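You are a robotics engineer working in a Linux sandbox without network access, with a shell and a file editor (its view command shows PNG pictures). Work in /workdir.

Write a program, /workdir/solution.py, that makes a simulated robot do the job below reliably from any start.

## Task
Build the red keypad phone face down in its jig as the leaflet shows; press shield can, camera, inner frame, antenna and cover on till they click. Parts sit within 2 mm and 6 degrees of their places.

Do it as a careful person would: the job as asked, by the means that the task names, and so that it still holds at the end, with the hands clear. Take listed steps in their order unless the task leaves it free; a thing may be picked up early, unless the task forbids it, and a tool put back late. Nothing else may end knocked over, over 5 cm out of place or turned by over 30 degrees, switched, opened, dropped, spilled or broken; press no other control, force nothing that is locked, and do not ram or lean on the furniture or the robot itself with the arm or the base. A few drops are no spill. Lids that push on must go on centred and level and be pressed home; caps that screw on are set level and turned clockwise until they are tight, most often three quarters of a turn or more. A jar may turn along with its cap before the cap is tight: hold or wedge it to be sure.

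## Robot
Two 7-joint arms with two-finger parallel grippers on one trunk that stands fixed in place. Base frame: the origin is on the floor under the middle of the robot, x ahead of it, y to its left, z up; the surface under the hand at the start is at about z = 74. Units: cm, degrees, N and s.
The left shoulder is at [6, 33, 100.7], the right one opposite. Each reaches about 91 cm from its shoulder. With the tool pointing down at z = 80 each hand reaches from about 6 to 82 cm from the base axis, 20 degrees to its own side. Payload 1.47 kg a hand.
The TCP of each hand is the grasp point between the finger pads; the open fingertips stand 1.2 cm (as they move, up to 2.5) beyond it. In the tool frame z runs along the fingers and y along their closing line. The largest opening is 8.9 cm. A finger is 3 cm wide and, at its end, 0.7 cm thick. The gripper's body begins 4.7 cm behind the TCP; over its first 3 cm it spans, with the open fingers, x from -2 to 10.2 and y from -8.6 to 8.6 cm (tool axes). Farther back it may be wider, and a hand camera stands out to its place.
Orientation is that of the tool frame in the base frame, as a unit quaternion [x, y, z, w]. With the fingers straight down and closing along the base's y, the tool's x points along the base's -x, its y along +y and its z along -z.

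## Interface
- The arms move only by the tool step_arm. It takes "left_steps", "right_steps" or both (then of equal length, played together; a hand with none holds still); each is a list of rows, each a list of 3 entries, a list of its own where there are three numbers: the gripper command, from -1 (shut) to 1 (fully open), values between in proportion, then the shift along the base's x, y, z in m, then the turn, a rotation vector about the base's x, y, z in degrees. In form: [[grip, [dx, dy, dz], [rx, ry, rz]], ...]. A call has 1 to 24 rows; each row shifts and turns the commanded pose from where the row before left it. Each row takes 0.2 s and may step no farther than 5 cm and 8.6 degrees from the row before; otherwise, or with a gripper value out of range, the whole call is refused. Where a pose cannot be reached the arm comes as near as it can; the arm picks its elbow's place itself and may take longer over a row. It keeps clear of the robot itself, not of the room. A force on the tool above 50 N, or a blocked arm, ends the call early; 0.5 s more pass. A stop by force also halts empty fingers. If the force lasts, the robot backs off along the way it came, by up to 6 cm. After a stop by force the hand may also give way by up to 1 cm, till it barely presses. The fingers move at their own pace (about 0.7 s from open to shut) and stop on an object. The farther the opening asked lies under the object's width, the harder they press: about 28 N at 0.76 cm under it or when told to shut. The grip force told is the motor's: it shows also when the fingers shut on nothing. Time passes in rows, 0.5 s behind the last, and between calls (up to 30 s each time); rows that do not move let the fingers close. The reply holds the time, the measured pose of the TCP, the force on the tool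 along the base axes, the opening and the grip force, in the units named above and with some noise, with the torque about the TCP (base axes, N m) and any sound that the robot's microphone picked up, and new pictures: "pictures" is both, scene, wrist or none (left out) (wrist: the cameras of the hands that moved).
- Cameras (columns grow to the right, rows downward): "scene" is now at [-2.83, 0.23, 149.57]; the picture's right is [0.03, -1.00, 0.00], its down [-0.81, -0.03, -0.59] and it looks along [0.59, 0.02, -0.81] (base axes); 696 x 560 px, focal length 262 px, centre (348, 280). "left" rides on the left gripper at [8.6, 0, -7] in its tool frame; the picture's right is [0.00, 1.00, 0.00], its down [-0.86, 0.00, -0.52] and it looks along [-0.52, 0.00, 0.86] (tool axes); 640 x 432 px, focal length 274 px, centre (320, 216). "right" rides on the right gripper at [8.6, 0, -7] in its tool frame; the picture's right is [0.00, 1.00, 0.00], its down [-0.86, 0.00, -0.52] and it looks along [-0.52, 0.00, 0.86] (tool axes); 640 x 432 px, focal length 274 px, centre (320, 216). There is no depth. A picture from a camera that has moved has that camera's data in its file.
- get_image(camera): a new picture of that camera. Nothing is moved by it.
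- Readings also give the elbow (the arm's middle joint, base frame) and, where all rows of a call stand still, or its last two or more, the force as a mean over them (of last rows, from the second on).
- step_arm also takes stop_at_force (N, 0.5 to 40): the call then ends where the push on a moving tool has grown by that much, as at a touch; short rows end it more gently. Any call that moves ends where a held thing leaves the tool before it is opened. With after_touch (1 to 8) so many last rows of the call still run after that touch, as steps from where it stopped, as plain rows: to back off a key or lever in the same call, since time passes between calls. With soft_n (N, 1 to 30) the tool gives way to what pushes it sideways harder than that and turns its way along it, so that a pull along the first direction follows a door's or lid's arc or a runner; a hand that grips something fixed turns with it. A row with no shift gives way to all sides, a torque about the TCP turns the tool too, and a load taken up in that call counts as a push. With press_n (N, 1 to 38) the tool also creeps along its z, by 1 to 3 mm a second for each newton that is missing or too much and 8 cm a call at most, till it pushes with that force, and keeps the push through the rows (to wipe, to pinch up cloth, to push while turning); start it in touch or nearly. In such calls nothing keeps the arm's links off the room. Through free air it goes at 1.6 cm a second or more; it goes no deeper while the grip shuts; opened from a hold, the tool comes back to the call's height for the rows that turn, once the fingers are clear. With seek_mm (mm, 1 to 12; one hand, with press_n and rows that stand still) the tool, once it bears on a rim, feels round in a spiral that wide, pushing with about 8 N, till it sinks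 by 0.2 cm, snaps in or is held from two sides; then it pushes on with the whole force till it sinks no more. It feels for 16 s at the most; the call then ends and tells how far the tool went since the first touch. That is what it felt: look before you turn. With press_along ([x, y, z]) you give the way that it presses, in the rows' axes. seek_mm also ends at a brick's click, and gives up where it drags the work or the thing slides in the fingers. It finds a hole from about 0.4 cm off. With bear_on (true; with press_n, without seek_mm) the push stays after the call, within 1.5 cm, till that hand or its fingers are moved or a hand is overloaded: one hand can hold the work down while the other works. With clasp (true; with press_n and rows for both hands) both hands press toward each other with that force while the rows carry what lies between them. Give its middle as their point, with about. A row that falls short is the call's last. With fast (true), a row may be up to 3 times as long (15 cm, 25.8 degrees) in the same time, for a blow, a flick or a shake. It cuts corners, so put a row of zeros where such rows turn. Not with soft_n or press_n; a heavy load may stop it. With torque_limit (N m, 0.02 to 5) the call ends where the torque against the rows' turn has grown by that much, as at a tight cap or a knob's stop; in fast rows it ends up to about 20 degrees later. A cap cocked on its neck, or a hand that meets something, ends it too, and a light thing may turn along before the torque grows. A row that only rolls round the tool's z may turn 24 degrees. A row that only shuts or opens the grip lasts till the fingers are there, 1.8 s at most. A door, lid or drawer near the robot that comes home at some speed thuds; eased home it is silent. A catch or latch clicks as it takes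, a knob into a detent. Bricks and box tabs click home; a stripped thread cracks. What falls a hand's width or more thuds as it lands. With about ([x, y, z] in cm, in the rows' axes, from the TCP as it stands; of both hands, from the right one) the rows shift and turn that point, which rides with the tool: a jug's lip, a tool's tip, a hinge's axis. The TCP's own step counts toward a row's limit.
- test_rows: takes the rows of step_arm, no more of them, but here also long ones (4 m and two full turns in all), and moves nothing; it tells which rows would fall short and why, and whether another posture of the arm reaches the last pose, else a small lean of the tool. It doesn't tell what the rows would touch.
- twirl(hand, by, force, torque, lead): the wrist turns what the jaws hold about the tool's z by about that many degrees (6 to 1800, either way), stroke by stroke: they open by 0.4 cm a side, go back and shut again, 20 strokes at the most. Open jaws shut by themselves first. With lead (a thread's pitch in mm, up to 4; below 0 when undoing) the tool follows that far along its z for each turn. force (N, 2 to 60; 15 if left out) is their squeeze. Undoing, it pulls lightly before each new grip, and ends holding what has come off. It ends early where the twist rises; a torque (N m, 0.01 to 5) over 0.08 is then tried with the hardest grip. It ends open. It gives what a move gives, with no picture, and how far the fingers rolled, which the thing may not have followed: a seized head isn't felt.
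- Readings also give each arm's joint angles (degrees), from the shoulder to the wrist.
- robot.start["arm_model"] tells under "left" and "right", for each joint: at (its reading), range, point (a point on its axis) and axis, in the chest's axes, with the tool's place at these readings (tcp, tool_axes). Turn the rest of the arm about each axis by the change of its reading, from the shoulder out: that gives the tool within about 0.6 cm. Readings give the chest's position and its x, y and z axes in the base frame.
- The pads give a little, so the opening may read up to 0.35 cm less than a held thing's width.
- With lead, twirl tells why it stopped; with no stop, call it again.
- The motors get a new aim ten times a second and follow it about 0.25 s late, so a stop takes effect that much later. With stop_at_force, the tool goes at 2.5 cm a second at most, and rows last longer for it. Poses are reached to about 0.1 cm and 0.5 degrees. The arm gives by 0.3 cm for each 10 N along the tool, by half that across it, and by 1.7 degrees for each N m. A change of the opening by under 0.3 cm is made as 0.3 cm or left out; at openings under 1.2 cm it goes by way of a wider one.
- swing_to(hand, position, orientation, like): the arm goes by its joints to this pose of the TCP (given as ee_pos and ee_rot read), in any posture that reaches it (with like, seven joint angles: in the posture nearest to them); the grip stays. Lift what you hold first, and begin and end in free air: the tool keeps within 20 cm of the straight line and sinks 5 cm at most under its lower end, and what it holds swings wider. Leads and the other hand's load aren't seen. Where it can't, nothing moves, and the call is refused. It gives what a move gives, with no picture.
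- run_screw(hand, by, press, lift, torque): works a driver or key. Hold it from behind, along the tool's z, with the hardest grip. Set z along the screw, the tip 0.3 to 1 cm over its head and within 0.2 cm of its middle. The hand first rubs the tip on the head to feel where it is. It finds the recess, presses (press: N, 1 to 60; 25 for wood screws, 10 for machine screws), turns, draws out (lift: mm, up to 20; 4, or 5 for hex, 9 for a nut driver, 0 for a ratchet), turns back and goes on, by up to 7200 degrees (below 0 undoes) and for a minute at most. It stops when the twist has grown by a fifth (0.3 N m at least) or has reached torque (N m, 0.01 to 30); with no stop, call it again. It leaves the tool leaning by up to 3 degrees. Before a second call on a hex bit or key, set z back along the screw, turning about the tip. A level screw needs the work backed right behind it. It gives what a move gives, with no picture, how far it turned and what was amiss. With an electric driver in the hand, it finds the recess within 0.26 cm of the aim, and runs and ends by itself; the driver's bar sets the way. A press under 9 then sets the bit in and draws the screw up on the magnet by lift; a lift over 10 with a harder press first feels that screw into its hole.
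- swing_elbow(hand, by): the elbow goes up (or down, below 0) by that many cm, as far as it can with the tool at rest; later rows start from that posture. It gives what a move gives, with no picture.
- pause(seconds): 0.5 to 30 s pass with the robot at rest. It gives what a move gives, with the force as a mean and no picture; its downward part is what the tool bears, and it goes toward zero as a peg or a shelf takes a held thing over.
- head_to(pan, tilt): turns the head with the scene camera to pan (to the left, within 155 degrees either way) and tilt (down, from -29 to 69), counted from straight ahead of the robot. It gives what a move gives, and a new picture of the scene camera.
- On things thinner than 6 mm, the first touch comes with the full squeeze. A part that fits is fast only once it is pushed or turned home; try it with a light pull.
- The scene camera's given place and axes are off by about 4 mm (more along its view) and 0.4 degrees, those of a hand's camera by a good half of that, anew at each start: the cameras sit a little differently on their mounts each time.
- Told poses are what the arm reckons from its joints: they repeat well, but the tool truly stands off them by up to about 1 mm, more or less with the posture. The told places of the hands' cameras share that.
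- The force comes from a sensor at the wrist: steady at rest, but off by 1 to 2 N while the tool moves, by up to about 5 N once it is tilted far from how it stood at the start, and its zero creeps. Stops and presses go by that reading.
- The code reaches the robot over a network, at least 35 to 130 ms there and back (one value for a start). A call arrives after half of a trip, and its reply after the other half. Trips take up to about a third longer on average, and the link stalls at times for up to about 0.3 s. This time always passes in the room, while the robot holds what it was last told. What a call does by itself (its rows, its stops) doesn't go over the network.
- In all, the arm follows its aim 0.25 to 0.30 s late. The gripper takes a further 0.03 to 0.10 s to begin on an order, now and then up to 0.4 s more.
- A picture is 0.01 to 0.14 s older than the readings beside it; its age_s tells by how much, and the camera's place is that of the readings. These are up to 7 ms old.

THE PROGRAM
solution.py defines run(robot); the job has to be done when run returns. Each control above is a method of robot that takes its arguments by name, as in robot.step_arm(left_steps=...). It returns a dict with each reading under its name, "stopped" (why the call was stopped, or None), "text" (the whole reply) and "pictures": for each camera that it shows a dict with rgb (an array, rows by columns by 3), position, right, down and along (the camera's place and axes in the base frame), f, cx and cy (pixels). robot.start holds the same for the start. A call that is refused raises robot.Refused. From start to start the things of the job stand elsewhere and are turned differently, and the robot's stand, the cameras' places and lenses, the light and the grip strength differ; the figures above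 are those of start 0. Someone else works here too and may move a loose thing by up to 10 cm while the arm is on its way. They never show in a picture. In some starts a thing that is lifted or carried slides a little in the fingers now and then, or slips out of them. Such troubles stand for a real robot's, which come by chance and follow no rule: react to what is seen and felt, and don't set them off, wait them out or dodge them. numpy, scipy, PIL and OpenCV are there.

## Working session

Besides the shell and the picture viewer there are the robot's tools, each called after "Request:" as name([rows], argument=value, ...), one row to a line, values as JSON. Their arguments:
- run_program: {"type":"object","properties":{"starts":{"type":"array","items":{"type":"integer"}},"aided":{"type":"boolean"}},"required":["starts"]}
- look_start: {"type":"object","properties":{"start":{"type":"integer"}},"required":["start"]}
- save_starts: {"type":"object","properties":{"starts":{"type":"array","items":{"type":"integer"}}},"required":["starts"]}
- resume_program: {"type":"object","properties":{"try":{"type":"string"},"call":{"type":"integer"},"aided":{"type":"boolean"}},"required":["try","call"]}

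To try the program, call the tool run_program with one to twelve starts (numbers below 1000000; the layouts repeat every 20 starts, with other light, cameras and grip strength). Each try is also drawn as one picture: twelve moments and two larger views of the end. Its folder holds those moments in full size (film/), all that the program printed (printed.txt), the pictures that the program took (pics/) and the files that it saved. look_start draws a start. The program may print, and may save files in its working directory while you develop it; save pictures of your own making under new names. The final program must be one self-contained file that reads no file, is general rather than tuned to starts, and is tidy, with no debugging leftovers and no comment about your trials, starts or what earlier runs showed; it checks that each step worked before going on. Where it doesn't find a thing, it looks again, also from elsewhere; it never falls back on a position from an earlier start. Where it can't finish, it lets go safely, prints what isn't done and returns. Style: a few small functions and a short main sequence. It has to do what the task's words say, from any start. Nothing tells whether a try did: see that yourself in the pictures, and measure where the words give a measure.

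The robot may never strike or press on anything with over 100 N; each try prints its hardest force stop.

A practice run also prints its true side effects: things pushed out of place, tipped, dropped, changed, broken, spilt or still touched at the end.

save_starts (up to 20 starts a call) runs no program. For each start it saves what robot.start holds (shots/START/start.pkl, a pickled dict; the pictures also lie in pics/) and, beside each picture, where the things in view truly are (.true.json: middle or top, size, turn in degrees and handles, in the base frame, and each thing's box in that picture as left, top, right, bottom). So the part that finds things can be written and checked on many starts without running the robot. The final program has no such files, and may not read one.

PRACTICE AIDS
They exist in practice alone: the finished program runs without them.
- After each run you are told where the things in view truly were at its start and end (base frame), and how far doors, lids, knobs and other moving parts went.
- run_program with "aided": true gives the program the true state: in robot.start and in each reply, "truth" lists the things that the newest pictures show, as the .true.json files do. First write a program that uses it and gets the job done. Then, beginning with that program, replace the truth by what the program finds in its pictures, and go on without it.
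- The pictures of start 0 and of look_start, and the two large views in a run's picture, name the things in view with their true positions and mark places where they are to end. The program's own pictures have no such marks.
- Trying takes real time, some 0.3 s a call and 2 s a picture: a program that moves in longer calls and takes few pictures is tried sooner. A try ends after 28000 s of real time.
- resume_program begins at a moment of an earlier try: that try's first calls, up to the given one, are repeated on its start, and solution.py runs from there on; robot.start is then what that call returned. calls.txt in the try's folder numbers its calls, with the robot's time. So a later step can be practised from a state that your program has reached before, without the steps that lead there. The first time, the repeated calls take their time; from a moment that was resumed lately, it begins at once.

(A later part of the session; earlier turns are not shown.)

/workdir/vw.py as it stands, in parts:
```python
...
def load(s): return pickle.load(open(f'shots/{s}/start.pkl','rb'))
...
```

```bash
cd /workdir && cat src/f_tput.py src/g_main.py
```

```text
# ---------------------------------------------------------------- putting it in

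RIM = 0.22    # the height of the ribs round a seat


def measure_base(bench, step, views):
    """Measures what the part goes onto again, if the views show enough of it."""
    hand, names = bench.active, list(bench.seats)
    above = [(SHAPES[name], hand.phone @ bench.seats[name]) for name in names[names.index(step.base) + 1:]]
    views = [view.behind(above) for view in views]
    base, share, _ = fit(SHAPES[step.base], hand.phone @ bench.seats[step.base], views, (0.2, 0.2, 0, 0, 0, 1), span=4)
    log('  base', fmt(inv(hand.phone @ bench.seats[step.base]) @ base), '%.2f' % share)  #dev
    if share < 0.6: show('base ' + step.name, SHAPES[step.base], base, views)  #dev
    if share > 0.55:
        hand.phone = base @ inv(bench.seats[step.base])


def aim(bench, step, held):
    """Measures part and seat in the same pictures. Returns the hand's pose that brings them together."""
    shape = SHAPES[step.name]
    views = bench.stereo(raised(bench.seat_of(step) @ inv(held), 2.6))
    tilt = 2 if shape.size.max() > 4 else 0.7
    spread = (0.15, 0.15, 0.015, tilt, tilt, 1 * bool(shape.symmetry))
    seen, share, _ = fit(shape, held, [views[-1].from_hand()], spread, span=6)
    log('held', fmt(inv(held) @ seen), '%.2f' % share); show('held ' + step.name, shape, seen, [view.from_hand() for view in views])  #dev
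    if share > 0.45:
        held = seen
    measure_base(bench, step, [view.behind([(shape, view.hand @ held)]) for view in views])
    return bench.seat_of(step) @ ERR(step) @ inv(held)


def put(hand, step, target):
    """Lowers the part till it or the fingers touch, and lets go.
    The narrow motor would topple off its socket's rim, so it is felt in while it is held."""
    hand.settle(raised(target, 1.1))
    hand.held_width = 0
    hand.feel()
    height = hand.place[2, 3] - target[2, 3]
    log('down', '%.2f' % height, (hand.place - target)[:2, 3])  #dev
    if step.name == 'motor' and height > 0.13:
        hand.move(hand.place, rest=3, press_n=8, seek_mm=3)
        log('SEEK', (hand.place - target)[:3, 3])  #dev
    elif height > 0.18:
        hand.settle(raised(target, height + 0.06))
    else:
        hand.move(raised(hand.place, 0.03))
    hand.let_go(slack=0.4)


def inspect(bench, step):
    """The part's pose in the frame of its seat. It may lie level or hang on the seat's rim by any side."""
    shape, seat = SHAPES[step.name], bench.seat_of(step)
    views = bench.stereo(raised(seat, 5))
    pitch, roll = np.degrees(RIM / shape.size)
    starts = [raised(seat, 0.03), raised(seat, RIM)]
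    starts += [seat @ pose((0, 0, RIM / 2 + shape.low[2]), turn) @ pose((0, 0, -shape.low[2]))
               for turn in ((roll, 0, 0), (-roll, 0, 0), (0, pitch, 0), (0, -pitch, 0))]
    spread = (0.3, 0.3, 0.12, max(2, roll / 4), max(2, pitch / 4), 4 * bool(shape.symmetry))
    part, share, _ = max((fit(shape, start, views, spread, span=8) for start in starts),
                         key=lambda result: result[1] - 0.004 * tilt_of(result[0]))
    show('seat ' + step.name, shape, part, views)  #dev
    if step.name not in ('inner frame', 'cover'):
        measure_base(bench, step, [view.behind([(shape, part)]) for view in views])
    log('LOOK', fmt(inv(bench.seat_of(step)) @ part), '%.2f' % share, truth(step.name))  #dev
    if share < 0.45:
        raise Trouble('it was not seen in its place')
    return inv(bench.seat_of(step)) @ part


def touch_top(bench, step, off, spot=(0, 0)):
    """Sets the shut fingertips on the part, and tells how far it stands above its seat there."""
    hand, seat, crest = bench.active, bench.seat_of(step), SHAPES[step.name].crest
    hand.opening = 0
    top = flat(apply(seat @ off, np.r_[spot, crest]) + (0, 0, finger_length(0)))
    hand.move(raised(hand.place, 1), raised(top, 2), raised(top, 0.6), rest=2)
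    return hand.feel() - crest - seat[2, 3]


def stroke(bench, step, off, in_vain):
    """Draws the part with the fingertips to its seat and on towards where it dips in.
    After strokes that were in vain it is drawn by its high end, and then also in other directions."""
    hand, shape = bench.active, SHAPES[step.name]
    rise = off[2, :2] * shape.size
    if in_vain and np.linalg.norm(rise) > 0.1:
        touch_top(bench, step, off, np.maximum(shape.size / 2 + 0.3 - FINGERTIPS, 0) * rise / np.linalg.norm(rise))
    way = -(apply(off, np.array([0, 0, shape.low[2]]))[:2] + 0.5 * rise)
    way = flat((0, 0, 0), (0, 0, 90, -90, 180)[in_vain % 5])[:3, :2] @ way * (1 + 0.25 / np.linalg.norm(way))
    hand.move(pose(way) @ hand.place @ flat((0, 0, 0), -yaw_of(off)), stride=0.05, rest=2, press_n=4)
    log('STROKE', in_vain, way[:2], '%.2f' % (hand.tip_height() - shape.crest - bench.seat_of(step)[2, 3]))  #dev


def press_home(hand):
    """Presses straight down, harder and harder, and tells whether the part was heard to click and to stay."""
    heard = ''
    for force in (10, 20, 28, 35):
        if 'snap' not in heard:
            heard += hand.press(force)
            log('press', force, '%.2f' % hand.tip_height())  #dev
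    heard += hand.press(4)
    return heard.rfind('snap') > heard.rfind('pop')


def seat(bench, step):
    """Strokes the part until it looks and feels seated, and presses it on if it has to click."""
    hand, before, in_vain = bench.active, None, 0
    for strokes in range(10):
        off = inspect(bench, step)
        height = touch_top(bench, step, off)
        log('FEEL %.2f' % height)  #dev
        if height < -0.15:
            raise Trouble('it was not felt in its place')
        play = (0.18 if step.clicks else 0.06) + min(0.01 * strokes, 0.02)
        done = height < play and apart(off, np.eye(4)) < 0.25
        if done and step.clicks:
            done = press_home(hand) or (strokes > 0 and height < 0.05)
            height = hand.tip_height() - SHAPES[step.name].crest - bench.seat_of(step)[2, 3]
            log('after %.2f' % height)  #dev
        if not done:
            in_vain = in_vain + 1 if before is not None and apart(off, before) < 0.12 else 0
            stroke(bench, step, off, in_vain)
        hand.move(raised(hand.place, 1.5), stride=0.7)
        if done:
            hand.phone = raised(hand.phone, np.clip(height / 2, -0.015, 0.015))
            return
        before = off
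    raise Trouble('it did not go into its seat')


def lies_at_seat(bench, step, part):
    off = inv(bench.seat_of(step)) @ grasp_for(bench, step, part)[0]
    return np.linalg.norm(off[:2, 3]) < 0.4 and abs(yaw_of(off)) < 8


def install(bench, step):
    """Fetches a part and seats it. After a mishap it looks for the part again, first under the hand."""
    views = bench.first_views
    for attempt in range(6):
        try:
            part = find(bench, step, bench.candidates(step.name, views))
            if not attempt:
                bench.first_places[step.name] = part
            if attempt > 1 or not lies_at_seat(bench, step, part):
                if tilt_of(part) > 6 or apart(part, bench.first_places[step.name]) > 1 or attempt % 3 == 2:
                    part = find(bench, step, [rescue(bench, step, part)])
                put(bench.active, step, aim(bench, step, pick(bench, step, part)))
            seat(bench, step)
            bench.seats[step.name] = bench.seats[step.base] @ flat(step.seat)
            return
        except Trouble as trouble:
            print(f'{step.name}: {trouble}')
            log('TROUBLE', trouble)  #dev
            bench.active.let_go()
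            views = bench.stereo(flat((*bench.active.place[:2, 3], TABLE + 12)))
    raise Trouble('it could not be put in')


def run(robot):
    robot = Spy(robot)  #dev
    hands, to_do = (Hand(robot, 'left'), Hand(robot, 'right')), list(STEPS)
    try:
        for hand in hands:
            hand.park()
        bench = Bench(robot, hands)
        find_phone(bench)
        while to_do:
            log('=====', to_do[0].name, round(time.time() - DEV['t0']))  #dev
            install(bench, to_do[0])
            to_do.pop(0)
        print('The phone is built.')
    except (Trouble, robot.Refused) as trouble:
        print(f'Stopped at the {to_do[0].name}: {trouble}. Not put in:', ', '.join(step.name for step in to_do))
    for hand in hands:
        hand.let_go()
        hand.park()
```

```bash
cd /workdir && cat src/d_hand.py
```

```text
# ---------------------------------------------------------------- a hand

WIDEST, REACH = 8.9, 70
FINGERTIPS = np.array([1.5, 0.7])    # half the size of the shut fingers' end
LEAST_DEPTH = 0.17    # how far the fingertips must reach down an edge for the pads to meet it
FLIP = pose(turn=(0, 180, 0))
POSTURE = [30, -10, -10, 112, -3, 78, -120]


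class Trouble(Exception):
    """Something did not go as planned."""


def finger_length(gap):
    """How far the fingertips stand beyond the TCP."""
    return np.interp(gap, (0, 2, 3, 4, 5, 5.6, 7, 8.9), (2.46, 2.55, 2.52, 2.45, 2.33, 2.24, 1.92, 1.25))


class Hand:
    """An arm. Its place is the TCP's pose, with z up the fingers and x away from the camera."""

    def __init__(self, robot, side):
        self.robot, self.side = robot, side
        self.sign = 1 if side == 'left' else -1
        self.mount, self.opening, self.held_width = np.eye(4), WIDEST, 0
        self.phone = None
        self.read(robot.start)

    def read(self, reply):
        turn = Rotation.from_quat(reply[self.side + '_ee_rot']).as_rotvec(degrees=True)
        self.place = pose(reply[self.side + '_ee_pos'], turn) @ FLIP
        self.gap = reply[self.side + '_finger_gap']
        if self.gap < self.held_width - 0.3:
            self.held_width = 0
            raise Trouble('it slipped out of the fingers')
        return reply

    def stretch(self, place):
        """How far a place lies from the shoulder, seen from above."""
        return np.hypot(place[0, 3] - 6, place[1, 3] - 33 * self.sign)

    def strain(self, place):
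        """How far the wrist has to turn for a place: very much, where it would meet its stop."""
        yaw = self.sign * self.terms(place)[3]
        inward = np.degrees(np.arctan2(33 - self.sign * place[1, 3], place[0, 3] - 6))
        return abs(yaw) + 1000 * (yaw < min(-inward - 10, -15))

    def terms(self, place):
        """Position, yaw within the wrist's range, and lean."""
        yaw = self.sign * ((self.sign * yaw_of(place) + 70) % 360 - 70)
        return np.r_[place[:3, 3], yaw, turn_of(flat((0, 0, 0), -yaw) @ place)]

    def rows(self, targets, stride):
        """Rows that lead from the present place through the targets."""
        rows, before = [], self.place
        for target in targets:
            one, other = self.terms(before), self.terms(target)
            count = 1 + int(max(np.linalg.norm((other - one)[:3]) / stride, np.linalg.norm((other - one)[3:]) / 8))
            for terms in np.linspace(one, other, count + 1)[1:]:
                place = flat(terms[:3], terms[3]) @ pose(turn=terms[4:])
                rows.append([2 * self.opening / WIDEST - 1, list((place - before)[:3, 3] / 100),
                             list(turn_of(place @ inv(before)))])
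                before = place
        return rows

    def move(self, *targets, stride=4.0, rest=1, **options):
        rows = self.rows(list(targets) + [targets[-1]] * rest, stride)
        for first in range(0, len(rows), 24):
            reply = self.read(self.robot.step_arm(**{self.side + '_steps': rows[first:first + 24]}, **options))
            if reply['stopped']:
                if 'stop_at_force' not in options: log('   STOPPED', reply['stopped'])  #dev
                break
        return reply

    def swing(self, target):
        """Goes by the joints, which brings the arm into its usual posture."""
        self.move(at_least(self.place, TABLE + 18))
        quaternion = Rotation.from_matrix((target @ FLIP)[:3, :3]).as_quat()
        self.read(self.robot.swing_to(hand=self.side, position=list(target[:3, 3]), orientation=list(quaternion),
                                      like=POSTURE))

    def park(self):
        self.swing(flat((42, 48 * self.sign, TABLE + 26), 60 * self.sign))

    def travel(self, target):
        """Goes up, across and down to the target."""
        level = max(TABLE + 6.8, target[2, 3])
        self.move(at_least(self.place, level), at_least(target, level), target)
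        if not self.is_at(target):
            log('   SHORT', fmt(inv(target) @ self.place))  #dev
            self.swing(at_least(target, TABLE + 18))
            self.move(target)
        if not self.is_at(target):
            raise Trouble('the hand could not get there')

    def is_at(self, target):
        miss = inv(target) @ self.place
        return np.linalg.norm(miss[:3, 3]) < 0.6 and np.linalg.norm(turn_of(miss)) < 3

    def settle(self, target, within=0.02, tries=10):
        """Lands on the target again and again, until it is hit that closely."""
        self.move(target)
        for attempt in range(tries):
            if np.abs((target - self.place)[:3, 3] / (1, 1, 2)).max() <= within * (1 + attempt / tries):
                break
            self.move(raised(target, 0.3), target)

    def lower(self, target):
        """Goes slowly down to the target, and tells whether it touched something on the way."""
        return bool(self.move(target, stride=0.2, stop_at_force=2.5)['stopped'])

    def feel(self, by=1.8):
        """Goes down till it bears lightly on something, and tells how high the fingertips are then."""
        if not self.lower(raised(self.place, -by)):
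            raise Trouble('nothing was felt under the fingers')
        self.move(self.place, rest=3, press_n=4)
        return self.tip_height()

    def press(self, force):
        """Pushes down while it gives way sideways, and tells what was heard."""
        text = self.move(self.place, rest=7, press_n=force, soft_n=1)['text']
        return ' '.join(line for line in text.splitlines() if line.startswith('heard'))

    def tip_height(self):
        return self.place[2, 3] - finger_length(self.gap)

    def grip(self, opening):
        self.opening, self.held_width = np.clip(opening, 0, WIDEST), 0
        return self.move(self.place)

    def squeeze(self, width):
        """Shuts the jaws in small steps, since fast fingers ride up on a low edge."""
        for opening in np.arange(self.opening, width - 0.3, -0.31)[1:]:
            self.grip(opening)
        self.grip(width - 0.8)

    def lift(self, width, slack=0.0):
        """Takes hold of a thing that is so wide, or up to slack wider, and lifts it."""
        self.squeeze(width)
        log('gap', self.gap, '%.2f' % width)  #dev
        if not width - 0.35 < self.gap < width + slack + 0.35:
            raise Trouble('the fingers missed it')
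        self.held_width = self.gap
        self.move(raised(self.place, 1.5), stride=0.8)

    def let_go(self, slack=0.6):
        """Sets down what it still holds, and rises."""
        if self.held_width:
            self.held_width = 0
            self.lower(raised(self.place, -7))
        self.grip(self.gap + slack)
        self.move(raised(self.place, 1.5), stride=0.7)

    def look(self):
        """A view from the hand's camera, in which the fingers block the sight."""
        picture = self.move(self.place, rest=0, pictures='wrist')['pictures'][self.side]
        tip, half = finger_length(self.gap), self.gap / 2
        blinds = [(self.place, np.array([-3, -9, 4.5]), np.array([3, 9, 20]))]
        for side in (self.place, self.place @ flat((0, 0, 0), 180)):
            blinds += [(side, np.array([-1.6, half - 0.1, -tip - 0.1]), np.array([1.6, half + 0.9, 3])),
                       (side, np.array([-1.6, half, 1.5 - tip]), np.array([1.6, half + 1.6, 6])),
                       (side, np.array([-1.8, half - 1, 4 - tip]), np.array([1.8, 9, 6]))]
        return View(picture, self.mount, blinds, self.place)

    def stereo(self, above, farthest):
        """Views from beside a place, where x stays under farthest, and from the place itself."""
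        sides = [above @ pose((x, y * self.sign, 0)) for x in (4.5, 0, -4) for y in (5, -5)]
        side = min(sides, key=lambda place: max(0, self.stretch(place) - REACH, place[0, 3] - farthest))
        views = []
        if not self.held_width:
            self.opening = WIDEST
        for place in (side, above):
            self.travel(place)
            views.append(self.look())
        return views
```

```bash
cd /workdir && cat src/a_shapes.py src/b_models.py
```

```text
"""Builds the red keypad phone in its jig.

Every part is described by its outline and print. Template matching finds a part, and fitting the
description's edges to pictures of a hand camera measures it. Lengths are in cm, angles in degrees.
A part's own frame has x towards the phone's earpiece end, y to the left and z = 0 in its top face.
"""
import copy
from collections import namedtuple
from itertools import chain

import cv2
import numpy as np
from numpy.lib.stride_tricks import sliding_window_view
from scipy.spatial.transform import Rotation

TABLE, MAT_TOP = 74.0, 74.6

# ---------------------------------------------------------------- what the parts look like

MAT, WHITE, BLACK = (100, 145, 185), (220, 215, 200), (35, 35, 35)
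RED, GREEN, BLUE = (175, 40, 38), (35, 105, 55), (50, 85, 170)
GOLD, YELLOW, ORANGE = (205, 170, 70), (235, 195, 45), (220, 120, 40)
GREY, SILVER, CREAM = (100, 100, 100), (180, 180, 180), (240, 200, 120)


def box(x, y, long, wide, radius=0.0):
    """The corners of a rounded rectangle, counter-clockwise."""
    arc = np.linspace(0, np.pi / 2, 7 if radius else 1)
    corners = []
    for k, sign in enumerate(((1, 1), (-1, 1), (-1, -1), (1, -1))):
        middle = np.array([x, y]) + np.array(sign) * (np.array([long, wide]) / 2 - radius)
        corners.append(middle + radius * np.c_[np.cos(arc + k * np.pi / 2), np.sin(arc + k * np.pi / 2)])
    return np.vstack(corners)


def disc(x, y, diameter):
    return box(x, y, diameter, diameter, diameter / 2)


def patch(polygon, colour, z=0.0, depth=0.0):
    """A flat print (no depth), a solid that reaches down from z, or a pit (depth below zero)."""
    return np.array(polygon, float), colour, z, depth


class Shape:
    """Patches, the first being the body, and points along their edges.
    Turned by symmetry degrees it is the same again; 0 means round."""

    def __init__(self, *patches, symmetry=360):
        self.patches, self.symmetry = patches, symmetry
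        self.size = np.ptp(patches[0][0], axis=0)
        self.low = np.r_[-self.size / 2, patches[0][2] - patches[0][3]]
        self.high = np.r_[self.size / 2, max(z for _, _, z, _ in patches)]
        self.crest = max(z for polygon, _, z, _ in patches if (polygon.min(0) * polygon.max(0) < 0).all())
        spacing = np.clip(self.size.max() / 50, 0.06, 0.14)
        rows = []
        for index, (polygon, colour, z, depth) in enumerate(patches):
            points, normals = along_edges(polygon, spacing)
            tone = np.zeros((len(points), 3))
            if not depth:
                tone = self.colour_at(points + 0.03 * normals) - self.colour_at(points - 0.03 * normals)
            ones = np.ones(len(points))
            rows.append(np.c_[points, z * ones, normals * (-1 if depth < 0 else 1), abs(depth) * ones, tone, index * ones])
        rows = np.vstack(rows)
        rows = rows[(rows[:, 5] > 0) | rows[:, 6:9].any(axis=1)]
        self.points, self.normals = rows[:, :3], np.c_[rows[:, 3:5], np.zeros(len(rows))]
        self.depths, self.index = rows[:, 5], rows[:, 9]
        self.tones = rows[:, 6:9] / np.maximum(np.linalg.norm(rows[:, 6:9], axis=1, keepdims=True), 1)

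    def colour_at(self, points):
        colours = np.tile(np.array(MAT, float), (len(points), 1))
        for polygon, colour, _, _ in self.patches:
            inside = [cv2.pointPolygonTest(polygon.astype('f4'), tuple(p), False) > 0 for p in points]
            colours[inside] = colour
        return colours


def along_edges(polygon, spacing):
    """Evenly spaced points on a polygon and their outward normals."""
    sides = np.roll(polygon, -1, axis=0) - polygon
    lengths = np.linalg.norm(sides, axis=1)
    ends = np.cumsum(lengths)
    count = max(8, 4 * round(ends[-1] / spacing / 4))
    at = (np.arange(count) + 0.5) * ends[-1] / count
    side = np.searchsorted(ends, at)
    tangents = sides[side] / lengths[side, None]
    return polygon[side] + tangents * (at - ends[side] + lengths[side])[:, None], tangents[:, ::-1] * (1, -1)



PIN_HOLES = ((5.3, 1.8), (-5.6, -1.5))
SHAPES = {
    'shell': Shape(patch(box(0, 0, 12.58, 5.58, 0.95), RED, 0.21, 0.39),
                   patch(box(0, 0, 12.19, 5.19, 0.75), RED, 0.365, 0.15),
                   patch(box(2.1, 0, 4.2, 3.4), BLACK),
                   patch(box(-2.9, 0, 4.2, 4.0, 0.35), WHITE, -0.05, -0.13),
                   patch(box(5.22, 0, 1.23, 1.93, 0.2), BLACK, 0.18, 0.17),
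                   patch(box(5.22, 0, 0.98, 1.68, 0.1), RED, 0.18, -0.17)),
    'keymat': Shape(patch(box(0, 0, 4.58, 4.48, 0.2), WHITE, 0, 0.3),
                    patch(disc(1.49, 0, 1.26), BLACK), patch(disc(1.49, 0, 0.81), WHITE),
                    *[patch(disc(0.37 - 0.69 * i, 1.25 * j, 0.365), GREY) for i in range(4) for j in (-1, 0, 1)]),
    'screen': Shape(patch(box(0, 0, 4.6, 3.8, 0.1), WHITE, -0.02, 0.3),
                    patch(box(0, 0, 4.3, 3.5), SILVER),
                    patch(box(-1.325, 0, 1.64, 1.97), ORANGE), patch(box(-0.905, 0, 0.44, 1.26), BLACK)),
    'earpiece': Shape(patch(box(0, 0, 0.89, 1.59, 0.25), GOLD, -0.025, 0.335), patch(box(0, 0, 0.5, 1.0), BLACK),
                      symmetry=180),
    'main board': Shape(patch(box(0, 0, 12.0, 5.0, 0.65), GREEN, 0, 0.08),
                        patch(box(0.8, 0, 1.5, 2.5), BLACK),
                        *[patch(box(0.8 + i, 0.5 * j, 0.32, 0.26), GOLD) for i in (-0.3, 0.3) for j in (-1, 0, 1)],
                        patch(box(-1.55, 0.95, 0.9, 0.9), BLACK, 0.09, 0.09),
                        patch(box(-1.5, -0.9, 0.6, 1.0), BLACK, 0.09, 0.09),
                        patch(box(3.9, -1.7, 1.78, 0.99, 0.15), BLACK, 0.22, 0.21),
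                        patch(box(-3.8, 0, 2.3, 3.1), GOLD),
                        patch(box(-3.85, 0.55, 1.1, 1.1), BLACK, 0.09, 0.09),
                        patch(box(-3.85, -0.65, 0.9, 0.7), BLACK, 0.09, 0.09)),
    'shield can': Shape(patch(box(0, 0, 2.2, 3.0, 0.1), SILVER, 0, 0.3),
                        *[patch(disc(0.1 + 0.5 * i, 0.5 * j, 0.28), GREY) for i in (-1, 0, 1) for j in range(-2, 3)]),
    'camera': Shape(patch(box(0, 0, 1.185, 1.185, 0.05), BLACK, 0, 0.57), patch(disc(0, 0, 0.9), BLACK, 0.28, 0.27),
                    symmetry=90),
    'sim card': Shape(patch([(0.75, 1.25), (-0.75, 1.25), (-0.75, -0.95), (-0.45, -1.25), (0.75, -1.25)],
                            YELLOW, 0, 0.02),
                      patch([(0, -1.0), (0.45, -0.25), (0.15, -0.25), (0.15, 0.88), (-0.15, 0.88),
                             (-0.15, -0.25), (-0.45, -0.25)], BLACK)),
    'motor': Shape(patch(box(0, 0, 1.5, 0.7, 0.12), BLUE, -0.08, 0.52), patch(box(0, 0, 1.0, 0.36), WHITE),
                   symmetry=180),
    'inner frame': Shape(patch(box(0, 0, 12.1, 5.1, 0.7), GREY, 0, 0.47),
                         patch(box(4.1, 0, 1.3, 1.3, 0.1), MAT, 0, -0.01),
                         patch(box(3.9, -1.7, 1.65, 0.86, 0.1), MAT, 0, -0.01),
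                         patch(box(0.8, 0, 1.2, 2.2, 0.1), MAT, 0, -0.01),
                         patch(box(2.35, -0.8, 0.3, 1.4), GOLD),
                         *[patch(disc(x, y, 0.34), BLACK) for x, y in PIN_HOLES]),
    'antenna': Shape(patch(box(0, 0, 0.8, 2.58, 0.05), ORANGE, -0.02, 0.41),
                     *[patch(box(x, 0, 0.1, 2.2), CREAM) for x in (-0.19, 0, 0.19)], symmetry=180),
    'loudspeaker': Shape(patch(disc(0, 0, 1.92), SILVER, 0, 0.45),
                         patch(disc(0, 0, 1.5), BLACK), patch(disc(0, 0, 0.6), SILVER), symmetry=0),
    'battery': Shape(patch(box(0, 0, 5.18, 3.58, 0.2), WHITE, -0.02, 0.46),
                     patch(box(1.985, 0, 1.0, 3.4), ORANGE),
                     *[patch(box(2.063, y, 0.55, 0.28), CREAM) for y in (-0.34, -0.75, -1.16)]),
    'cover': Shape(patch(box(0, 0, 12.58, 5.58, 0.95), RED, -0.04, 1.48),
                   patch(box(4.1, 0, 1.6, 1.6, 0.7), BLACK)),
}
```

```bash
cd /workdir && cat src/c_vision.py src/c_wfind.py
```

```text
# ---------------------------------------------------------------- poses and pictures


def pose(position=(0, 0, 0), turn=(0, 0, 0)):
    """A 4 x 4 pose from a position and a rotation vector."""
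    matrix = np.eye(4)
    matrix[:3, :3] = Rotation.from_rotvec(np.array(turn, float), degrees=True).as_matrix()
    matrix[:3, 3] = position
    return matrix


def flat(position, yaw=0.0):
    return pose(position, (0, 0, yaw))


def raised(place, by):
    return pose((0, 0, by)) @ place


def at_least(place, height):
    return raised(place, max(0, height - place[2, 3]))


def apart(one, other):
    return np.linalg.norm((one - other)[:2, 3])


def apply(matrix, points):
    return points @ matrix[:3, :3].T + matrix[:3, 3]


def turn_of(matrix):
    return Rotation.from_matrix(matrix[:3, :3]).as_rotvec(degrees=True)


def yaw_of(matrix):
    return np.degrees(np.arctan2(matrix[1, 0], matrix[0, 0]))


def tilt_of(matrix):
    return np.degrees(np.arccos(np.clip(matrix[2, 2], -1, 1)))


inv = np.linalg.inv


class View:
    """A picture, its camera's pose, and boxes (pose, low corner, high corner) that block the sight."""

    def __init__(self, picture, mount=np.eye(4), blinds=(), hand=None):
        self.rgb = cv2.GaussianBlur(picture['rgb'].astype('f4'), (0, 0), 0.6)
        self.told = pose(picture['position'])
        self.told[:3, :3] = Rotation.from_matrix(np.c_[picture['right'], picture['down'], picture['along']]).as_matrix()
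        self.camera = self.told @ mount
        self.focal, self.centre = picture['f'], np.array([picture['cx'], picture['cy']]) - 0.5
        self.blinds, self.hand = list(blinds), hand

    def behind(self, things):
        """The same view, with these shapes at their places blocking the sight as well."""
        view = copy.copy(self)
        view.blinds = self.blinds + [(place, shape.low - 0.1, shape.high + 0.1) for shape, place in things]
        return view

    def from_hand(self):
        """The same view in the frame of the hand that took it."""
        view, back = copy.copy(self), inv(self.hand)
        view.camera, view.blinds = back @ self.camera, [(back @ place, *box) for place, *box in self.blinds]
        return view

    def project(self, points, camera=None):
        local = apply(inv(self.camera if camera is None else camera), points)
        return self.focal * local[..., :2] / np.maximum(local[..., 2:], 1e-3) + self.centre

    def sees(self, points):
        pixels = self.project(points)
        seen = ((pixels > 3) & (pixels < np.array(self.rgb.shape[1::-1]) - 4)).all(axis=-1)
        for frame, low, high in self.blinds:
            eye = apply(inv(frame), self.camera[:3, 3])
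            ray = apply(inv(frame), points) - eye + 1e-9
            one, other = (np.moveaxis((corner - eye) / ray, -1, 0).copy() for corner in (low, high))
            enters, leaves = np.minimum(one, other).max(axis=0), np.maximum(one, other).min(axis=0)
            seen &= (enters > leaves) | (enters > 1) | (leaves < 0)
        return seen

    def sample(self, pixels, blur=0):
        pixels = pixels.astype('f4')
        rgb = cv2.GaussianBlur(self.rgb, (0, 0), blur) if blur else self.rgb
        return cv2.remap(rgb, pixels[..., 0], pixels[..., 1], cv2.INTER_LINEAR, borderMode=cv2.BORDER_REPLICATE)


def visible_edges(shape, place, view):
    """The edge points that a view shows: in the part's frame, as pixels, their normals there, their numbers."""
    eye = apply(inv(place), view.camera[:3, 3])
    points = shape.points.copy()
    wall_shows = ((eye - points) * shape.normals).sum(axis=1) > 0
    points[:, 2] -= shape.depths * wall_shows
    numbers = np.flatnonzero(view.sees(apply(place, points)))
    points = points[numbers]
    pixels = view.project(apply(place, points))
    tangents = view.project(apply(place, points + 0.01 * np.cross((0, 0, 1), shape.normals[numbers]))) - pixels
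    normals = tangents[:, ::-1] * (-1, 1) / np.linalg.norm(tangents, axis=1, keepdims=True)
    return points, pixels, normals, numbers


def edge_strength(view, pixels, normals, tones):
    """How fast the colour changes along the normals: in the print's sense, or in any for an outline."""
    change = view.sample(pixels + 0.7 * normals[:, None]) - view.sample(pixels - 0.7 * normals[:, None])
    printed = tones.any(axis=1)[:, None]
    return np.where(printed, np.einsum('ijk,ik->ij', change, tones), np.linalg.norm(change, axis=2))


def best_shift(shape, place, view, span):
    """The shift in pixels, up to span, that lays the part's edges best on those of the picture."""
    _, pixels, normals, numbers = visible_edges(shape, place, view)
    if len(pixels) < 10 or not span:
        return np.zeros(2)
    shifts = np.mgrid[-span:span + 1, -span:span + 1].reshape(2, -1).T
    strength = edge_strength(view, pixels[:, None] + shifts, normals, shape.tones[numbers])
    return shifts[np.tanh(np.maximum(strength, 0) / 40).sum(axis=0).argmax()]


def match_edges(shape, place, view, reach, span=0):
    """Pairs edge points with the nearest strong edges of the picture, up to reach pixels off."""
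    points, pixels, normals, numbers = visible_edges(shape, place, view)
    if not len(points):
        return points, pixels, normals, np.zeros(0), numbers
    pixels = pixels + best_shift(shape, place, view, span)
    offsets = np.arange(-reach - 0.5, reach + 0.6, 0.5)
    strength = edge_strength(view, pixels[:, None] + offsets[:, None] * normals[:, None], normals, shape.tones[numbers])
    before, here, after = strength[:, :-2], strength[:, 1:-1], strength[:, 2:]
    peaks = np.where((here > before) & (here >= after), here * np.exp(-(offsets[1:-1] / reach) ** 2), 0)
    best = np.arange(len(points)), peaks.argmax(axis=1)
    bend = np.minimum(before[best] - 2 * here[best] + after[best], -1e-6)
    shift = offsets[1:-1][best[1]] + 0.25 * np.clip((before[best] - after[best]) / bend, -1, 1)
    weights = np.clip((here[best] - 6) / 24, 0, 1) * (peaks[best] > 0)
    return points, pixels + shift[:, None] * normals, normals, weights, numbers


def fit(shape, guess, views, spread, mount_spread=(0,) * 6, span=0):
    """Fits a pose to the views. spread tells how far it may lie from the guess (3 shifts, 3 turns, in
    the part's axes), mount_spread how far the camera may sit from where the views have it.
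    Returns the pose, the share of edge points that agree with it, and the change to the camera."""
    spread = np.r_[spread, mount_spread, [0.008] * 3 * len(views)]
    free = np.flatnonzero(spread)

    def unpack(values):
        full = np.zeros(len(spread))
        full[free] = values * spread[free]
        mount = pose(full[6:9], full[9:12])
        cameras = [pose(shake) @ camera @ mount for shake, camera in zip(full[12:].reshape(-1, 3), told)]
        return guess @ pose(full[:3], full[3:6]), cameras, mount

    def misses(values):
        place, cameras, _ = unpack(values)
        return np.concatenate([((view.project(apply(place, points), camera) - targets) * normals).sum(axis=1)
                               for view, camera, (points, targets, normals, _, _) in zip(views, cameras, matches)])

    told = [view.camera for view in views]
    values = np.zeros(len(free))
    for reach, span in ((3, span), (3, 0), (2, 0), (1.5, 0), (1.5, 0)):
        place, cameras, _ = unpack(values)
        for view, camera in zip(views, cameras):
            view.camera = camera
        matches = [match_edges(shape, place, view, reach, span) for view in views]
        strengths = np.concatenate([match[3] for match in matches])
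        miss = misses(values)
        slopes = np.array([misses(values + step) - miss for step in 1e-3 * np.eye(len(free))]).T / 1e-3
        step = np.zeros(len(free))
        for width in (4 * span + 0.25 * reach,) + (0.25 * reach,) * 4:
            weights = strengths / (1 + ((miss + slopes @ step) / width) ** 2) / 0.6 ** 2
            step = -np.linalg.solve(slopes.T * weights @ slopes + np.eye(len(free)), slopes.T * weights @ miss + values)
        values = values + step
    for view, camera in zip(views, told):
        view.camera = camera
    agree = (strengths > 0.1) & (np.abs(misses(values)) < 0.7)
    place, _, mount = unpack(values)
    return place, agree.sum() / max(len(agree), 20), mount



# ---------------------------------------------------------------- finding things in a picture


def top_view(view, level, scale, spread=1.3):
    """The level plane below a camera as seen from above: its colours, what of it is seen, and its points."""
    eye = view.camera[:3, 3]
    height = eye[2] - level
    steps = np.arange(-spread * height, spread * height, 1 / scale)
    points = np.stack(np.meshgrid(eye[0] + steps, eye[1] + steps, [level]), axis=-1)[:, :, 0]
    left, top, wide, high = cv2.boundingRect(view.sees(points[::4, ::4]).astype('u1'))
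    points = points[4 * top:4 * (top + high) + 1, 4 * left:4 * (left + wide) + 1]
    return view.sample(view.project(points), blur=0.3 * view.focal / height / scale), view.sees(points), points


def blueness(image):
    return (image[..., 2] - image[..., 0]) / (image.mean(axis=-1) + 20)


def find_mat(view):
    """The middle of the largest blue area on the table, or None."""
    image, seen, points = top_view(view, TABLE, 1, 1.6)
    blue = seen & (blueness(image) > 0.19)
    outlines = cv2.findContours(cv2.morphologyEx(blue.astype('u1'), cv2.MORPH_OPEN, np.ones((3, 3))),
                                cv2.RETR_EXTERNAL, cv2.CHAIN_APPROX_NONE)[0]
    outline = max(outlines, key=cv2.contourArea, default=None)
    if outline is None or cv2.contourArea(outline) < 800:
        return None
    column, row = cv2.minAreaRect(outline)[0]
    return points[round(row), round(column)]


def bare_share(views, place, half):
    """How much of a rectangle with this middle and half size is seen to be bare mat."""
    grid = np.stack(np.meshgrid(*(np.linspace(-h, h, int(8 * h) + 1) for h in half), [0]), axis=-1)[:, :, 0]
    points = apply(flat((*place[:2, 3], MAT_TOP), yaw_of(place)), grid)
    bare = [view.sees(points) & (blueness(view.sample(view.project(points))) > np.percentile(blueness(view.rgb[::8, ::8]), 85) / 2)
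            for view in views]
    return np.any(bare, axis=0).mean()


def layers_of(image):
    """Per pixel: the colour (brightness counts for less than hue), its square, and the direction of an edge."""
    colour = (image - 0.5 * image.mean(axis=2, keepdims=True)) / 100
    dx, dy = (cv2.Sobel(image, -1, *order, scale=1 / 8) for order in ((1, 0), (0, 1)))
    xx, yy, xy = ((one * other).sum(axis=2, keepdims=True) for one, other in ((dx, dx), (dy, dy), (dx, dy)))
    return np.dstack([colour, (colour ** 2).sum(axis=2), np.dstack([xx - yy, 2 * xy]) / (xx + yy + 64)])


def template(shape, yaw, scale):
    """Weights for the layers and a constant, which add up to 1 for a perfect likeness of the part."""
    half = int(np.linalg.norm(shape.size) / 2 * scale) + 7
    image = np.full((8 * half + 4, 8 * half + 4, 4), (*MAT, 0), 'u1')
    for polygon, colour, _, _ in shape.patches:
        corners = (polygon @ flat((0, 0, 0), yaw)[:2, :2].T * scale + half) * 4 + 1.5
        cv2.fillPoly(image, [np.round(corners).astype('i4')], (*colour, 255))
    image = cv2.resize(image, None, fx=0.25, fy=0.25, interpolation=cv2.INTER_AREA)
    image = cv2.GaussianBlur(image.astype('f4'), (0, 0), 0.7)
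    layers, body = layers_of(image[..., :3].copy()), image[..., 3] ** 2
    margin = (cv2.dilate(body, np.ones((11, 11))) > 1000) & (cv2.dilate(body, np.ones((3, 3))) < 1000)
    area = (body / body.sum() + 0.15 * margin / margin.sum()).astype('f4')[..., None]
    edges = layers[..., 4:] / (layers[..., 4:] ** 2).sum()
    return np.dstack([2 * layers[..., :3] * area, -area, edges]), -(layers[..., 3:4] * area).sum()


def best_matches(layers, seen, yaws, weights, constants):
    """The most promising pixels, found with the mean templates of a few sectors, and their scores by yaw."""
    layers = np.pad(layers, [(weights.shape[1] // 2,) * 2] * 2 + [(0, 0)], 'edge')
    sectors = yaws % 180 // 45
    means = [weights[sectors == sector].mean(axis=0) for sector in set(sectors)]
    rough = np.max([sum(cv2.matchTemplate(layers[..., k:k + 3], mean[..., k:k + 3], cv2.TM_CCORR) for k in (0, 3))
                    for mean in means], axis=0)
    spots = np.unravel_index(np.argsort(np.where(seen, -rough, np.inf), axis=None)[:800], seen.shape)
    windows = sliding_window_view(layers, weights.shape[1:])[spots]
    return spots, windows.reshape(len(windows), -1) @ weights.reshape(len(yaws), -1).T + constants


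def sightings(shape, views, level):
    """Level poses of what looks like the part with its top near that level, the best first."""
    scale = np.clip(18 / shape.size.max(), 3, 7)
    yaws = np.arange(0, shape.symmetry or 1, 5 if shape.size.max() > 8 else 10)
    weights, constants = map(np.array, zip(*(template(shape, yaw, scale) for yaw in yaws)))
    found = []
    for view in views:
        image, seen, points = top_view(view, level, scale)
        blue = blueness(image)
        mat = np.median(image[seen & (blue >= np.percentile(blue[seen], 90) - 0.12)], axis=0)
        layers = layers_of(np.where(seen[..., None], image / (mat + 1), 1) * np.array(MAT, 'f4'))
        spots, scores = best_matches(layers, seen, yaws, weights, constants)
        rays = points[spots] - view.camera[:3, 3]
        slant = (rays[:, :2] ** 2).sum(axis=1) / rays[:, 2] ** 2
        found += zip(scores.max(axis=1) - 0.05 * slant, points[spots], yaws[scores.argmax(axis=1)])
    distinct = []
    for score, point, yaw in sorted(found, key=lambda sighting: -sighting[0]):
        if score > 0.25 and all(np.linalg.norm(point - other[:3, 3]) > 2 for other in distinct):
            distinct.append(flat(point, yaw))
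    return distinct


def solids_of(shape):
    return [np.vstack([np.insert(polygon, 2, level, axis=1) for level in (z, z - depth)])
            for polygon, _, z, depth in shape.patches]


def silhouette(shape, place, eye, middle, scale, half):
    """A part's outline as it falls on the level plane through middle, seen from the eye."""
    image = np.zeros((2 * half + 1, 2 * half + 1), 'f4')
    for corners in solids_of(shape):
        rays = apply(place, corners) - eye
        points = (eye + rays * (middle[2] - eye[2]) / rays[:, 2:] - middle)[:, :2] * scale + half
        cv2.fillConvexPoly(image, cv2.convexHull(np.round(16 * points).astype('i4')), 1, shift=4)
    return image


def resting_poses(shape, middle, levels):
    """The ways in which the camera may lie: upright, on its side, on its lens's rim or on its lens."""
    corners = np.vstack(solids_of(shape))
    for tilt, period in ((0, 90), (90, 360), (117, 360), (178, 90)):
        for yaw in range(0, period, 10):
            place = flat(middle, yaw) @ pose(turn=(0, tilt, 0)) @ pose((0, 0, 0.2))
            yield from (raised(place, level - apply(place, corners)[:, 2].min()) for level in levels)


def fit_block(shape, rough, views, on_mat, scale=20, half=30, span=24):
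    """The resting pose whose outline best covers what is not blue (on the mat) or dark, and how well, up to 1."""
    middle, steps = np.r_[rough[:2, 3], MAT_TOP + 0.3], np.arange(-half - span, half + span + 1) / scale
    points = middle + np.stack(np.meshgrid(steps, steps, [0]), axis=-1)[:, :, 0]
    images = [view.sample(view.project(points)) @ np.array((-1, 0, 1) if on_mat else (1, 1, 1), 'f4') for view in views]
    masks = [np.clip((0.63 - image / np.median(image)) / 0.15, -1, 1) for image in images]
    results = []
    for place in resting_poses(shape, middle, [MAT_TOP] if on_mat else [TABLE, TABLE + 0.3, MAT_TOP]):
        outlines = [silhouette(shape, place, view.camera[:3, 3], middle, scale, half) for view in views]
        _, score, _, at = cv2.minMaxLoc(sum(cv2.matchTemplate(*pair, cv2.TM_CCORR) for pair in zip(masks, outlines)))
        results.append((score, pose((*(np.array(at) - span) / scale, 0)) @ place, score / np.sum(outlines)))
    log('   lies', [(int(r[0]), round(tilt_of(r[1])), int(np.degrees(np.arctan2(r[1][1, 2], r[1][0, 2])))) for r in sorted(results, key=lambda r: -r[0])[:6]])  #dev
    return max(results, key=lambda result: result[0])[1:]
```

```bash
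cd /workdir && cat dev.py chaos.py res.py mkres.py cs.py lg.py; ls; ls runs 2>/dev/null | tail -30
```

```text
import time
np.set_printoptions(precision=2,suppress=True,linewidth=200)
TRUE={'keymat':'white keymat','screen':'small screen','earpiece':'gold earpiece','main board':'green main board','shield can':'shield can','camera':'square camera','sim card':'yellow sim card','motor':'blue vibration motor','inner frame':'grey inner frame','antenna':'orange antenna','loudspeaker':'round loudspeaker','battery':'white battery pack','cover':'red battery cover','shell':'red face shell'}
DEV=dict(n=0,calls=0,truth={},t0=time.time(),err=0,rng=None)
def fmt(P): return '[%.2f %.2f %.2f|%.1f %.1f %.1f]'%(*P[:3,3],*turn_of(P))
def notes(r): return [l[:70] for l in r['text'].split('\n') if l.startswith(('heard','stopped'))] or ''
def log(*a):
    with open('log.txt','a') as f: print('%4d'%DEV['calls'],*a,file=f)
def truth(name):
    t=DEV['truth'].get(TRUE[name])
    return '' if t is None else 'T%s y%d t%d %s'%(t['centre'],(t['yaw']+270)%360-180,t['tilt'],t['foot_top_z'])
def show(tag,shape,place,views):
    cv2.imwrite('o%04d_%s.jpg'%(DEV['calls'],tag.replace(' ','_')),np.hstack([overlay(shape,place,v,360) for v in views])[...,::-1])
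def ERR(step):
    e=DEV['err']
    if not e: return np.eye(4)
    E=flat((*DEV['rng'].uniform(-e,e,2),0)); log('err',fmt(E)); return E
class Spy:
    def __init__(self,robot):
        self.robot=robot; self.start=robot.start; self.Refused=robot.Refused
        DEV['rng']=np.random.default_rng(int(abs(robot.start['left_ee_pos'][0]*1000)))
    def __getattr__(self,name):
        def call(**k):
            r=getattr(self.robot,name)(**k); DEV['calls']+=1
            if r.get('truth') and r.get('pictures'): DEV['truth']={t['name']:t for t in r['truth']}
            if 'heard' in r['text']: log('   heard',notes(r))
            return r
        return call

import pickle
CHAOS=dict(skip=('sim card',),done=set())
def pack(v): return dict(rgb=np.clip(v.rgb+.5,0,255).astype('u1'),told=v.told,camera=v.camera,focal=v.focal,centre=v.centre,blinds=v.blinds,hand=v.hand)
_aim,_install=aim,install
def aim(bench,step,held):
    hand=bench.active; rng=DEV['rng']
    if step.name in CHAOS['done'] or step.name in CHAOS['skip']: return _aim(bench,step,held)
    CHAOS['done'].add(step.name)
    above=raised(bench.seat_of(step)@inv(held),2.6); side=above@pose((4.5,5*hand.sign,0)); level=max(TABLE+6.8,above[2,3])
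    rows=hand.rows([at_least(hand.place,level),at_least(side,level),side,above,above,above],4.0)[:24]
    k=int(rng.integers(0,len(rows)-2)); hand.opening=hand.gap+.8; hand.held_width=0
    for r in rows[k:]: r[0]=2*hand.opening/WIDEST-1
    hand.read(hand.robot.step_arm(**{hand.side+'_steps':rows[:k+3]}))
    log('DROP','%d/%d'%(k,len(rows)),'hand',(inv(hand.phone)@hand.place)[:2,3])
    raise Trouble('dropped')
def install(bench,step):
    try: _install(bench,step); log('OK',step.name)
    except Trouble as e:
        log('FAILED',step.name,e,truth(step.name))
        if step.name in ('main board','inner frame'): raise
        bench.seats[step.name]=bench.seats[step.base]@flat(step.seat)

import re
def restore(robot,run,upto,side):
    def parse(s):
        v=[float(x) for x in re.findall(r'-?\d+\.\d+',s)]; return pose(v[:3],v[3:6])
    hands=(Hand(robot,'left'),Hand(robot,'right')); b=Bench.__new__(Bench); b.hands=hands
    for h in hands:
        l=CAL[run][h.side].split('['); h.phone=parse(l[1]); h.mount=parse(l[2]); h.opening=h.gap
    b.active=hands[side=='right']; b.mat=hands[0].phone[:3,3]-(4,0,0); b.seats={'shell':np.eye(4)}; b.first_places={}; b.first_views=[]
    for s in STEPS:
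        if s.name==upto: return b,s
        b.seats[s.name]=b.seats[s.base]@flat(s.seat)
import glob,sys,os
CAL={f.split('/')[1]:{s:[l.strip() for l in open(f) if ' cal '+s in l][-1] for s in('left','right')} for f in glob.glob('runs/%s/log.txt'%sys.argv[1])}
open('cal_tmp.py','w').write('\nCAL=%r\n'%CAL); os.system('python build.py g dev.py res.py cal_tmp.py '+sys.argv[2])
import sys,re,glob
for f in sorted(glob.glob('/workdir/runs/%s/log.txt'%sys.argv[1])):
    out=[]; cur=None
    for l in open(f):
        n=l.split()[0]
        if '=====' in l: cur=dict(name=l.split()[2][:6],n=n,t='',s=''); out.append(cur); drop=False
        elif cur is None: continue
        elif 'DROP' in l: drop=True
        elif ' found ' in l and drop and not cur['t']:
            m=re.search(r' t(\d+) \[(\S+),',l); cur['t']='t%s z%.1f'%(m.group(1),float(m.group(2))-74.6) if m else '?'
        elif 'reach [' in l: cur['s']+='r'
        elif 'SHOVE' in l: cur['s']+='p'
        elif 'TURN' in l: cur['s']+='u'
        elif 'STROKE' in l: cur['s']+='s'
        elif 'STOPPED' in l and '50 N' in l: cur['s']+='!'
        elif 'TROUBLE' in l and 'dropped' not in l: cur['s']+='T'
        elif 'FAILED' in l: cur['s']+=' FAILED@'+cur['n']
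    print(f.split('/')[-2],' | '.join('%s %s %s'%(c['name'],c['t'],c['s']) for c in out))
import sys,re,glob
pat=sys.argv[2] if len(sys.argv)>2 else '.'
for f in sorted(glob.glob('/workdir/runs/%s/log.txt'%sys.argv[1])):
    print('#',f.split('/')[-2])
    for l in open(f):
        if re.search(pat,l):
            l=re.sub(r'\s+',' ',l.strip()).replace('[ ','[').replace(' ]',']').replace(', ',' '); l=re.sub(r'(?<![\d.])0\.(?=\d)','.',l); l=l.replace('-.00','0').replace('.00','0').replace('-.0 ','0 ').replace('|.0 .0 ','|')
            print(l[:150] if len(sys.argv)>3 or '=====' in l else l.split(' ',1)[1][:150])
build.py
cal0.py
cal1.py
cal_l.npy
cal_r.npy
cal_tmp.py
chaos.py
cs.py
d2.pkl
dd.py
dev.py
dl.py
dv.py
exp1.py
exp10.py
exp11.py
exp12.py
exp2.py
exp3.py
exp4.py
exp5.py
exp6.py
exp7.py
exp8.py
exp9.py
expA.py
expB.py
expC.py
expD.py
exp_tmp.py
expc.py
expd.py
good_dev029.py
ld.py
lg.py
lib0.py
lk.py
mkres.py
mo.py
o0.txt
o1.txt
og.py
og2.py
pics
poses2.pkl
ref.py
ref2.py
ref3.py
res.py
runs
shots
sm.py
solution.py
src
src_old014
src_old016
src_old029
start0
t1.py
t10.py
t11.py
t12.py
t13.py
t14.py
t15.py
t16.py
t17.py
t2.py
t3.py
t4.py
t5.py
t6.py
t7.py
t8.py
t9.py
tb.py
truth.py
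v
vw.py
029_start66
029_start67
029_start68
029_start70
029_start72
029_start73
029_start75
029_start79
030_start0
031_start0
032_start0
032_start1
032_start2
032_start3
032_start4
032_start5
032_start6
032_start7
033_start0
034_start0
034_start13
034_start15
035_start0
035_start15
036_start1
036_start2
036_start3
036_start4
036_start5
036_start6
```

```bash
cd /workdir && ls shots | head -30; ls shots/17 shots/17/pics; python - <<'E'
import json,glob
for s in range(20):
    f=glob.glob('shots/%d/pics/*scene.true.json'%s)[0]
    t=json.load(open(f))
    t=t if isinstance(t,list) else t.get('things',t)
    d={x['name']:x for x in t}
    print(s,[ (k,d[k].get('centre'),d[k].get('yaw')) for k in d if 'shell' in k or 'mat' in k.split() or 'jig' in k])
t=json.load(open(glob.glob('shots/17/pics/*scene.true.json')[0]))
for x in t: print(x)
E
ls runs | grep -E "start(17|37|57|77)$"
```

```text
0
1
10
11
12
13
14
15
16
17
18
19
2
3
4
5
6
7
8
9
shots/17:
pics
start.pkl

shots/17/pics:
000_left.json
000_left.png
000_left.true.json
000_right.json
000_right.png
000_right.true.json
000_scene.json
000_scene.png
000_scene.true.json
0 [('red face shell', [54.0, -6.0, 75.9], -90.0)]
1 [('red face shell', [54.0, -1.0, 75.9], -90.0)]
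2 [('red face shell', [49.0, -6.0, 75.9], -90.0)]
3 [('red face shell', [44.0, 4.0, 75.9], -90.0)]
4 [('red face shell', [44.0, 9.0, 75.9], -90.0)]
5 [('red face shell', [59.0, -6.0, 75.9], -90.0)]
6 [('red face shell', [44.0, -1.0, 75.9], -90.0)]
7 [('red face shell', [44.0, 4.0, 75.9], -90.0)]
8 [('red face shell', [49.0, -6.0, 75.9], -90.0)]
9 [('red face shell', [44.0, -11.0, 75.9], -90.0)]
10 [('red face shell', [44.0, -6.0, 75.9], -90.0)]
11 [('red face shell', [44.0, -1.0, 75.9], -90.0)]
12 [('red face shell', [44.0, -6.0, 75.9], -90.0)]
13 [('red face shell', [49.0, -1.0, 75.9], -90.0)]
14 [('red face shell', [44.0, -6.0, 75.9], -90.0)]
15 [('red face shell', [59.0, -6.0, 75.9], -90.0)]
16 [('red face shell', [44.0, 9.0, 75.9], -90.0)]
17 [('red face shell', [69.0, -6.0, 75.9], -90.0)]
18 [('red face shell', [44.0, -1.0, 75.9], -90.0)]
19 [('red face shell', [49.0, -1.0, 75.9], -90.0)]
time_s
things
013_start17
```

Request:
look_start(start=17)

```text
clock: 0.0
left_ee_pos: [51.73, 20.21, 98.67]
left_ee_rot: [0.001, 1.0, 0.0, 0.001]
left_force: [0.0, 0.0, 0.0]
left_wrist_torque: [0.0, 0.0, 0.0]
left_finger_gap: 8.87
left_finger_force: 0.0
left_joint angles: [9.5, 0.3, 6.2, 113.4, -0.1, 66.3, -164.4]
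left_elbow: [11.2, 31.59, 130.01]
right_ee_pos: [41.35, -20.79, 107.37]
right_ee_rot: [0.0, 1.0, -0.001, 0.0]
right_force: [0.0, 0.0, 0.0]
right_wrist_torque: [0.0, 0.0, 0.0]
right_finger_gap: 8.87
right_finger_force: 0.1
right_joint angles: [79.6, -32.6, -45.4, 118.6, -22.6, 85.9, -139.2]
right_elbow: [7.4, -46.08, 127.4]
chest position: [0.0, 0.0, 100.69]
chest axes: [[1.0, 0.0004, 0.0], [-0.0004, 1.0, 0.0], [0.0, 0.0, 1.0]]
head pan, tilt: [-5.4, 49.6]
pictures: runs/037_start17/pics/000_scene.png, runs/037_start17/pics/000_right.png, runs/037_start17/pics/000_left.png
```

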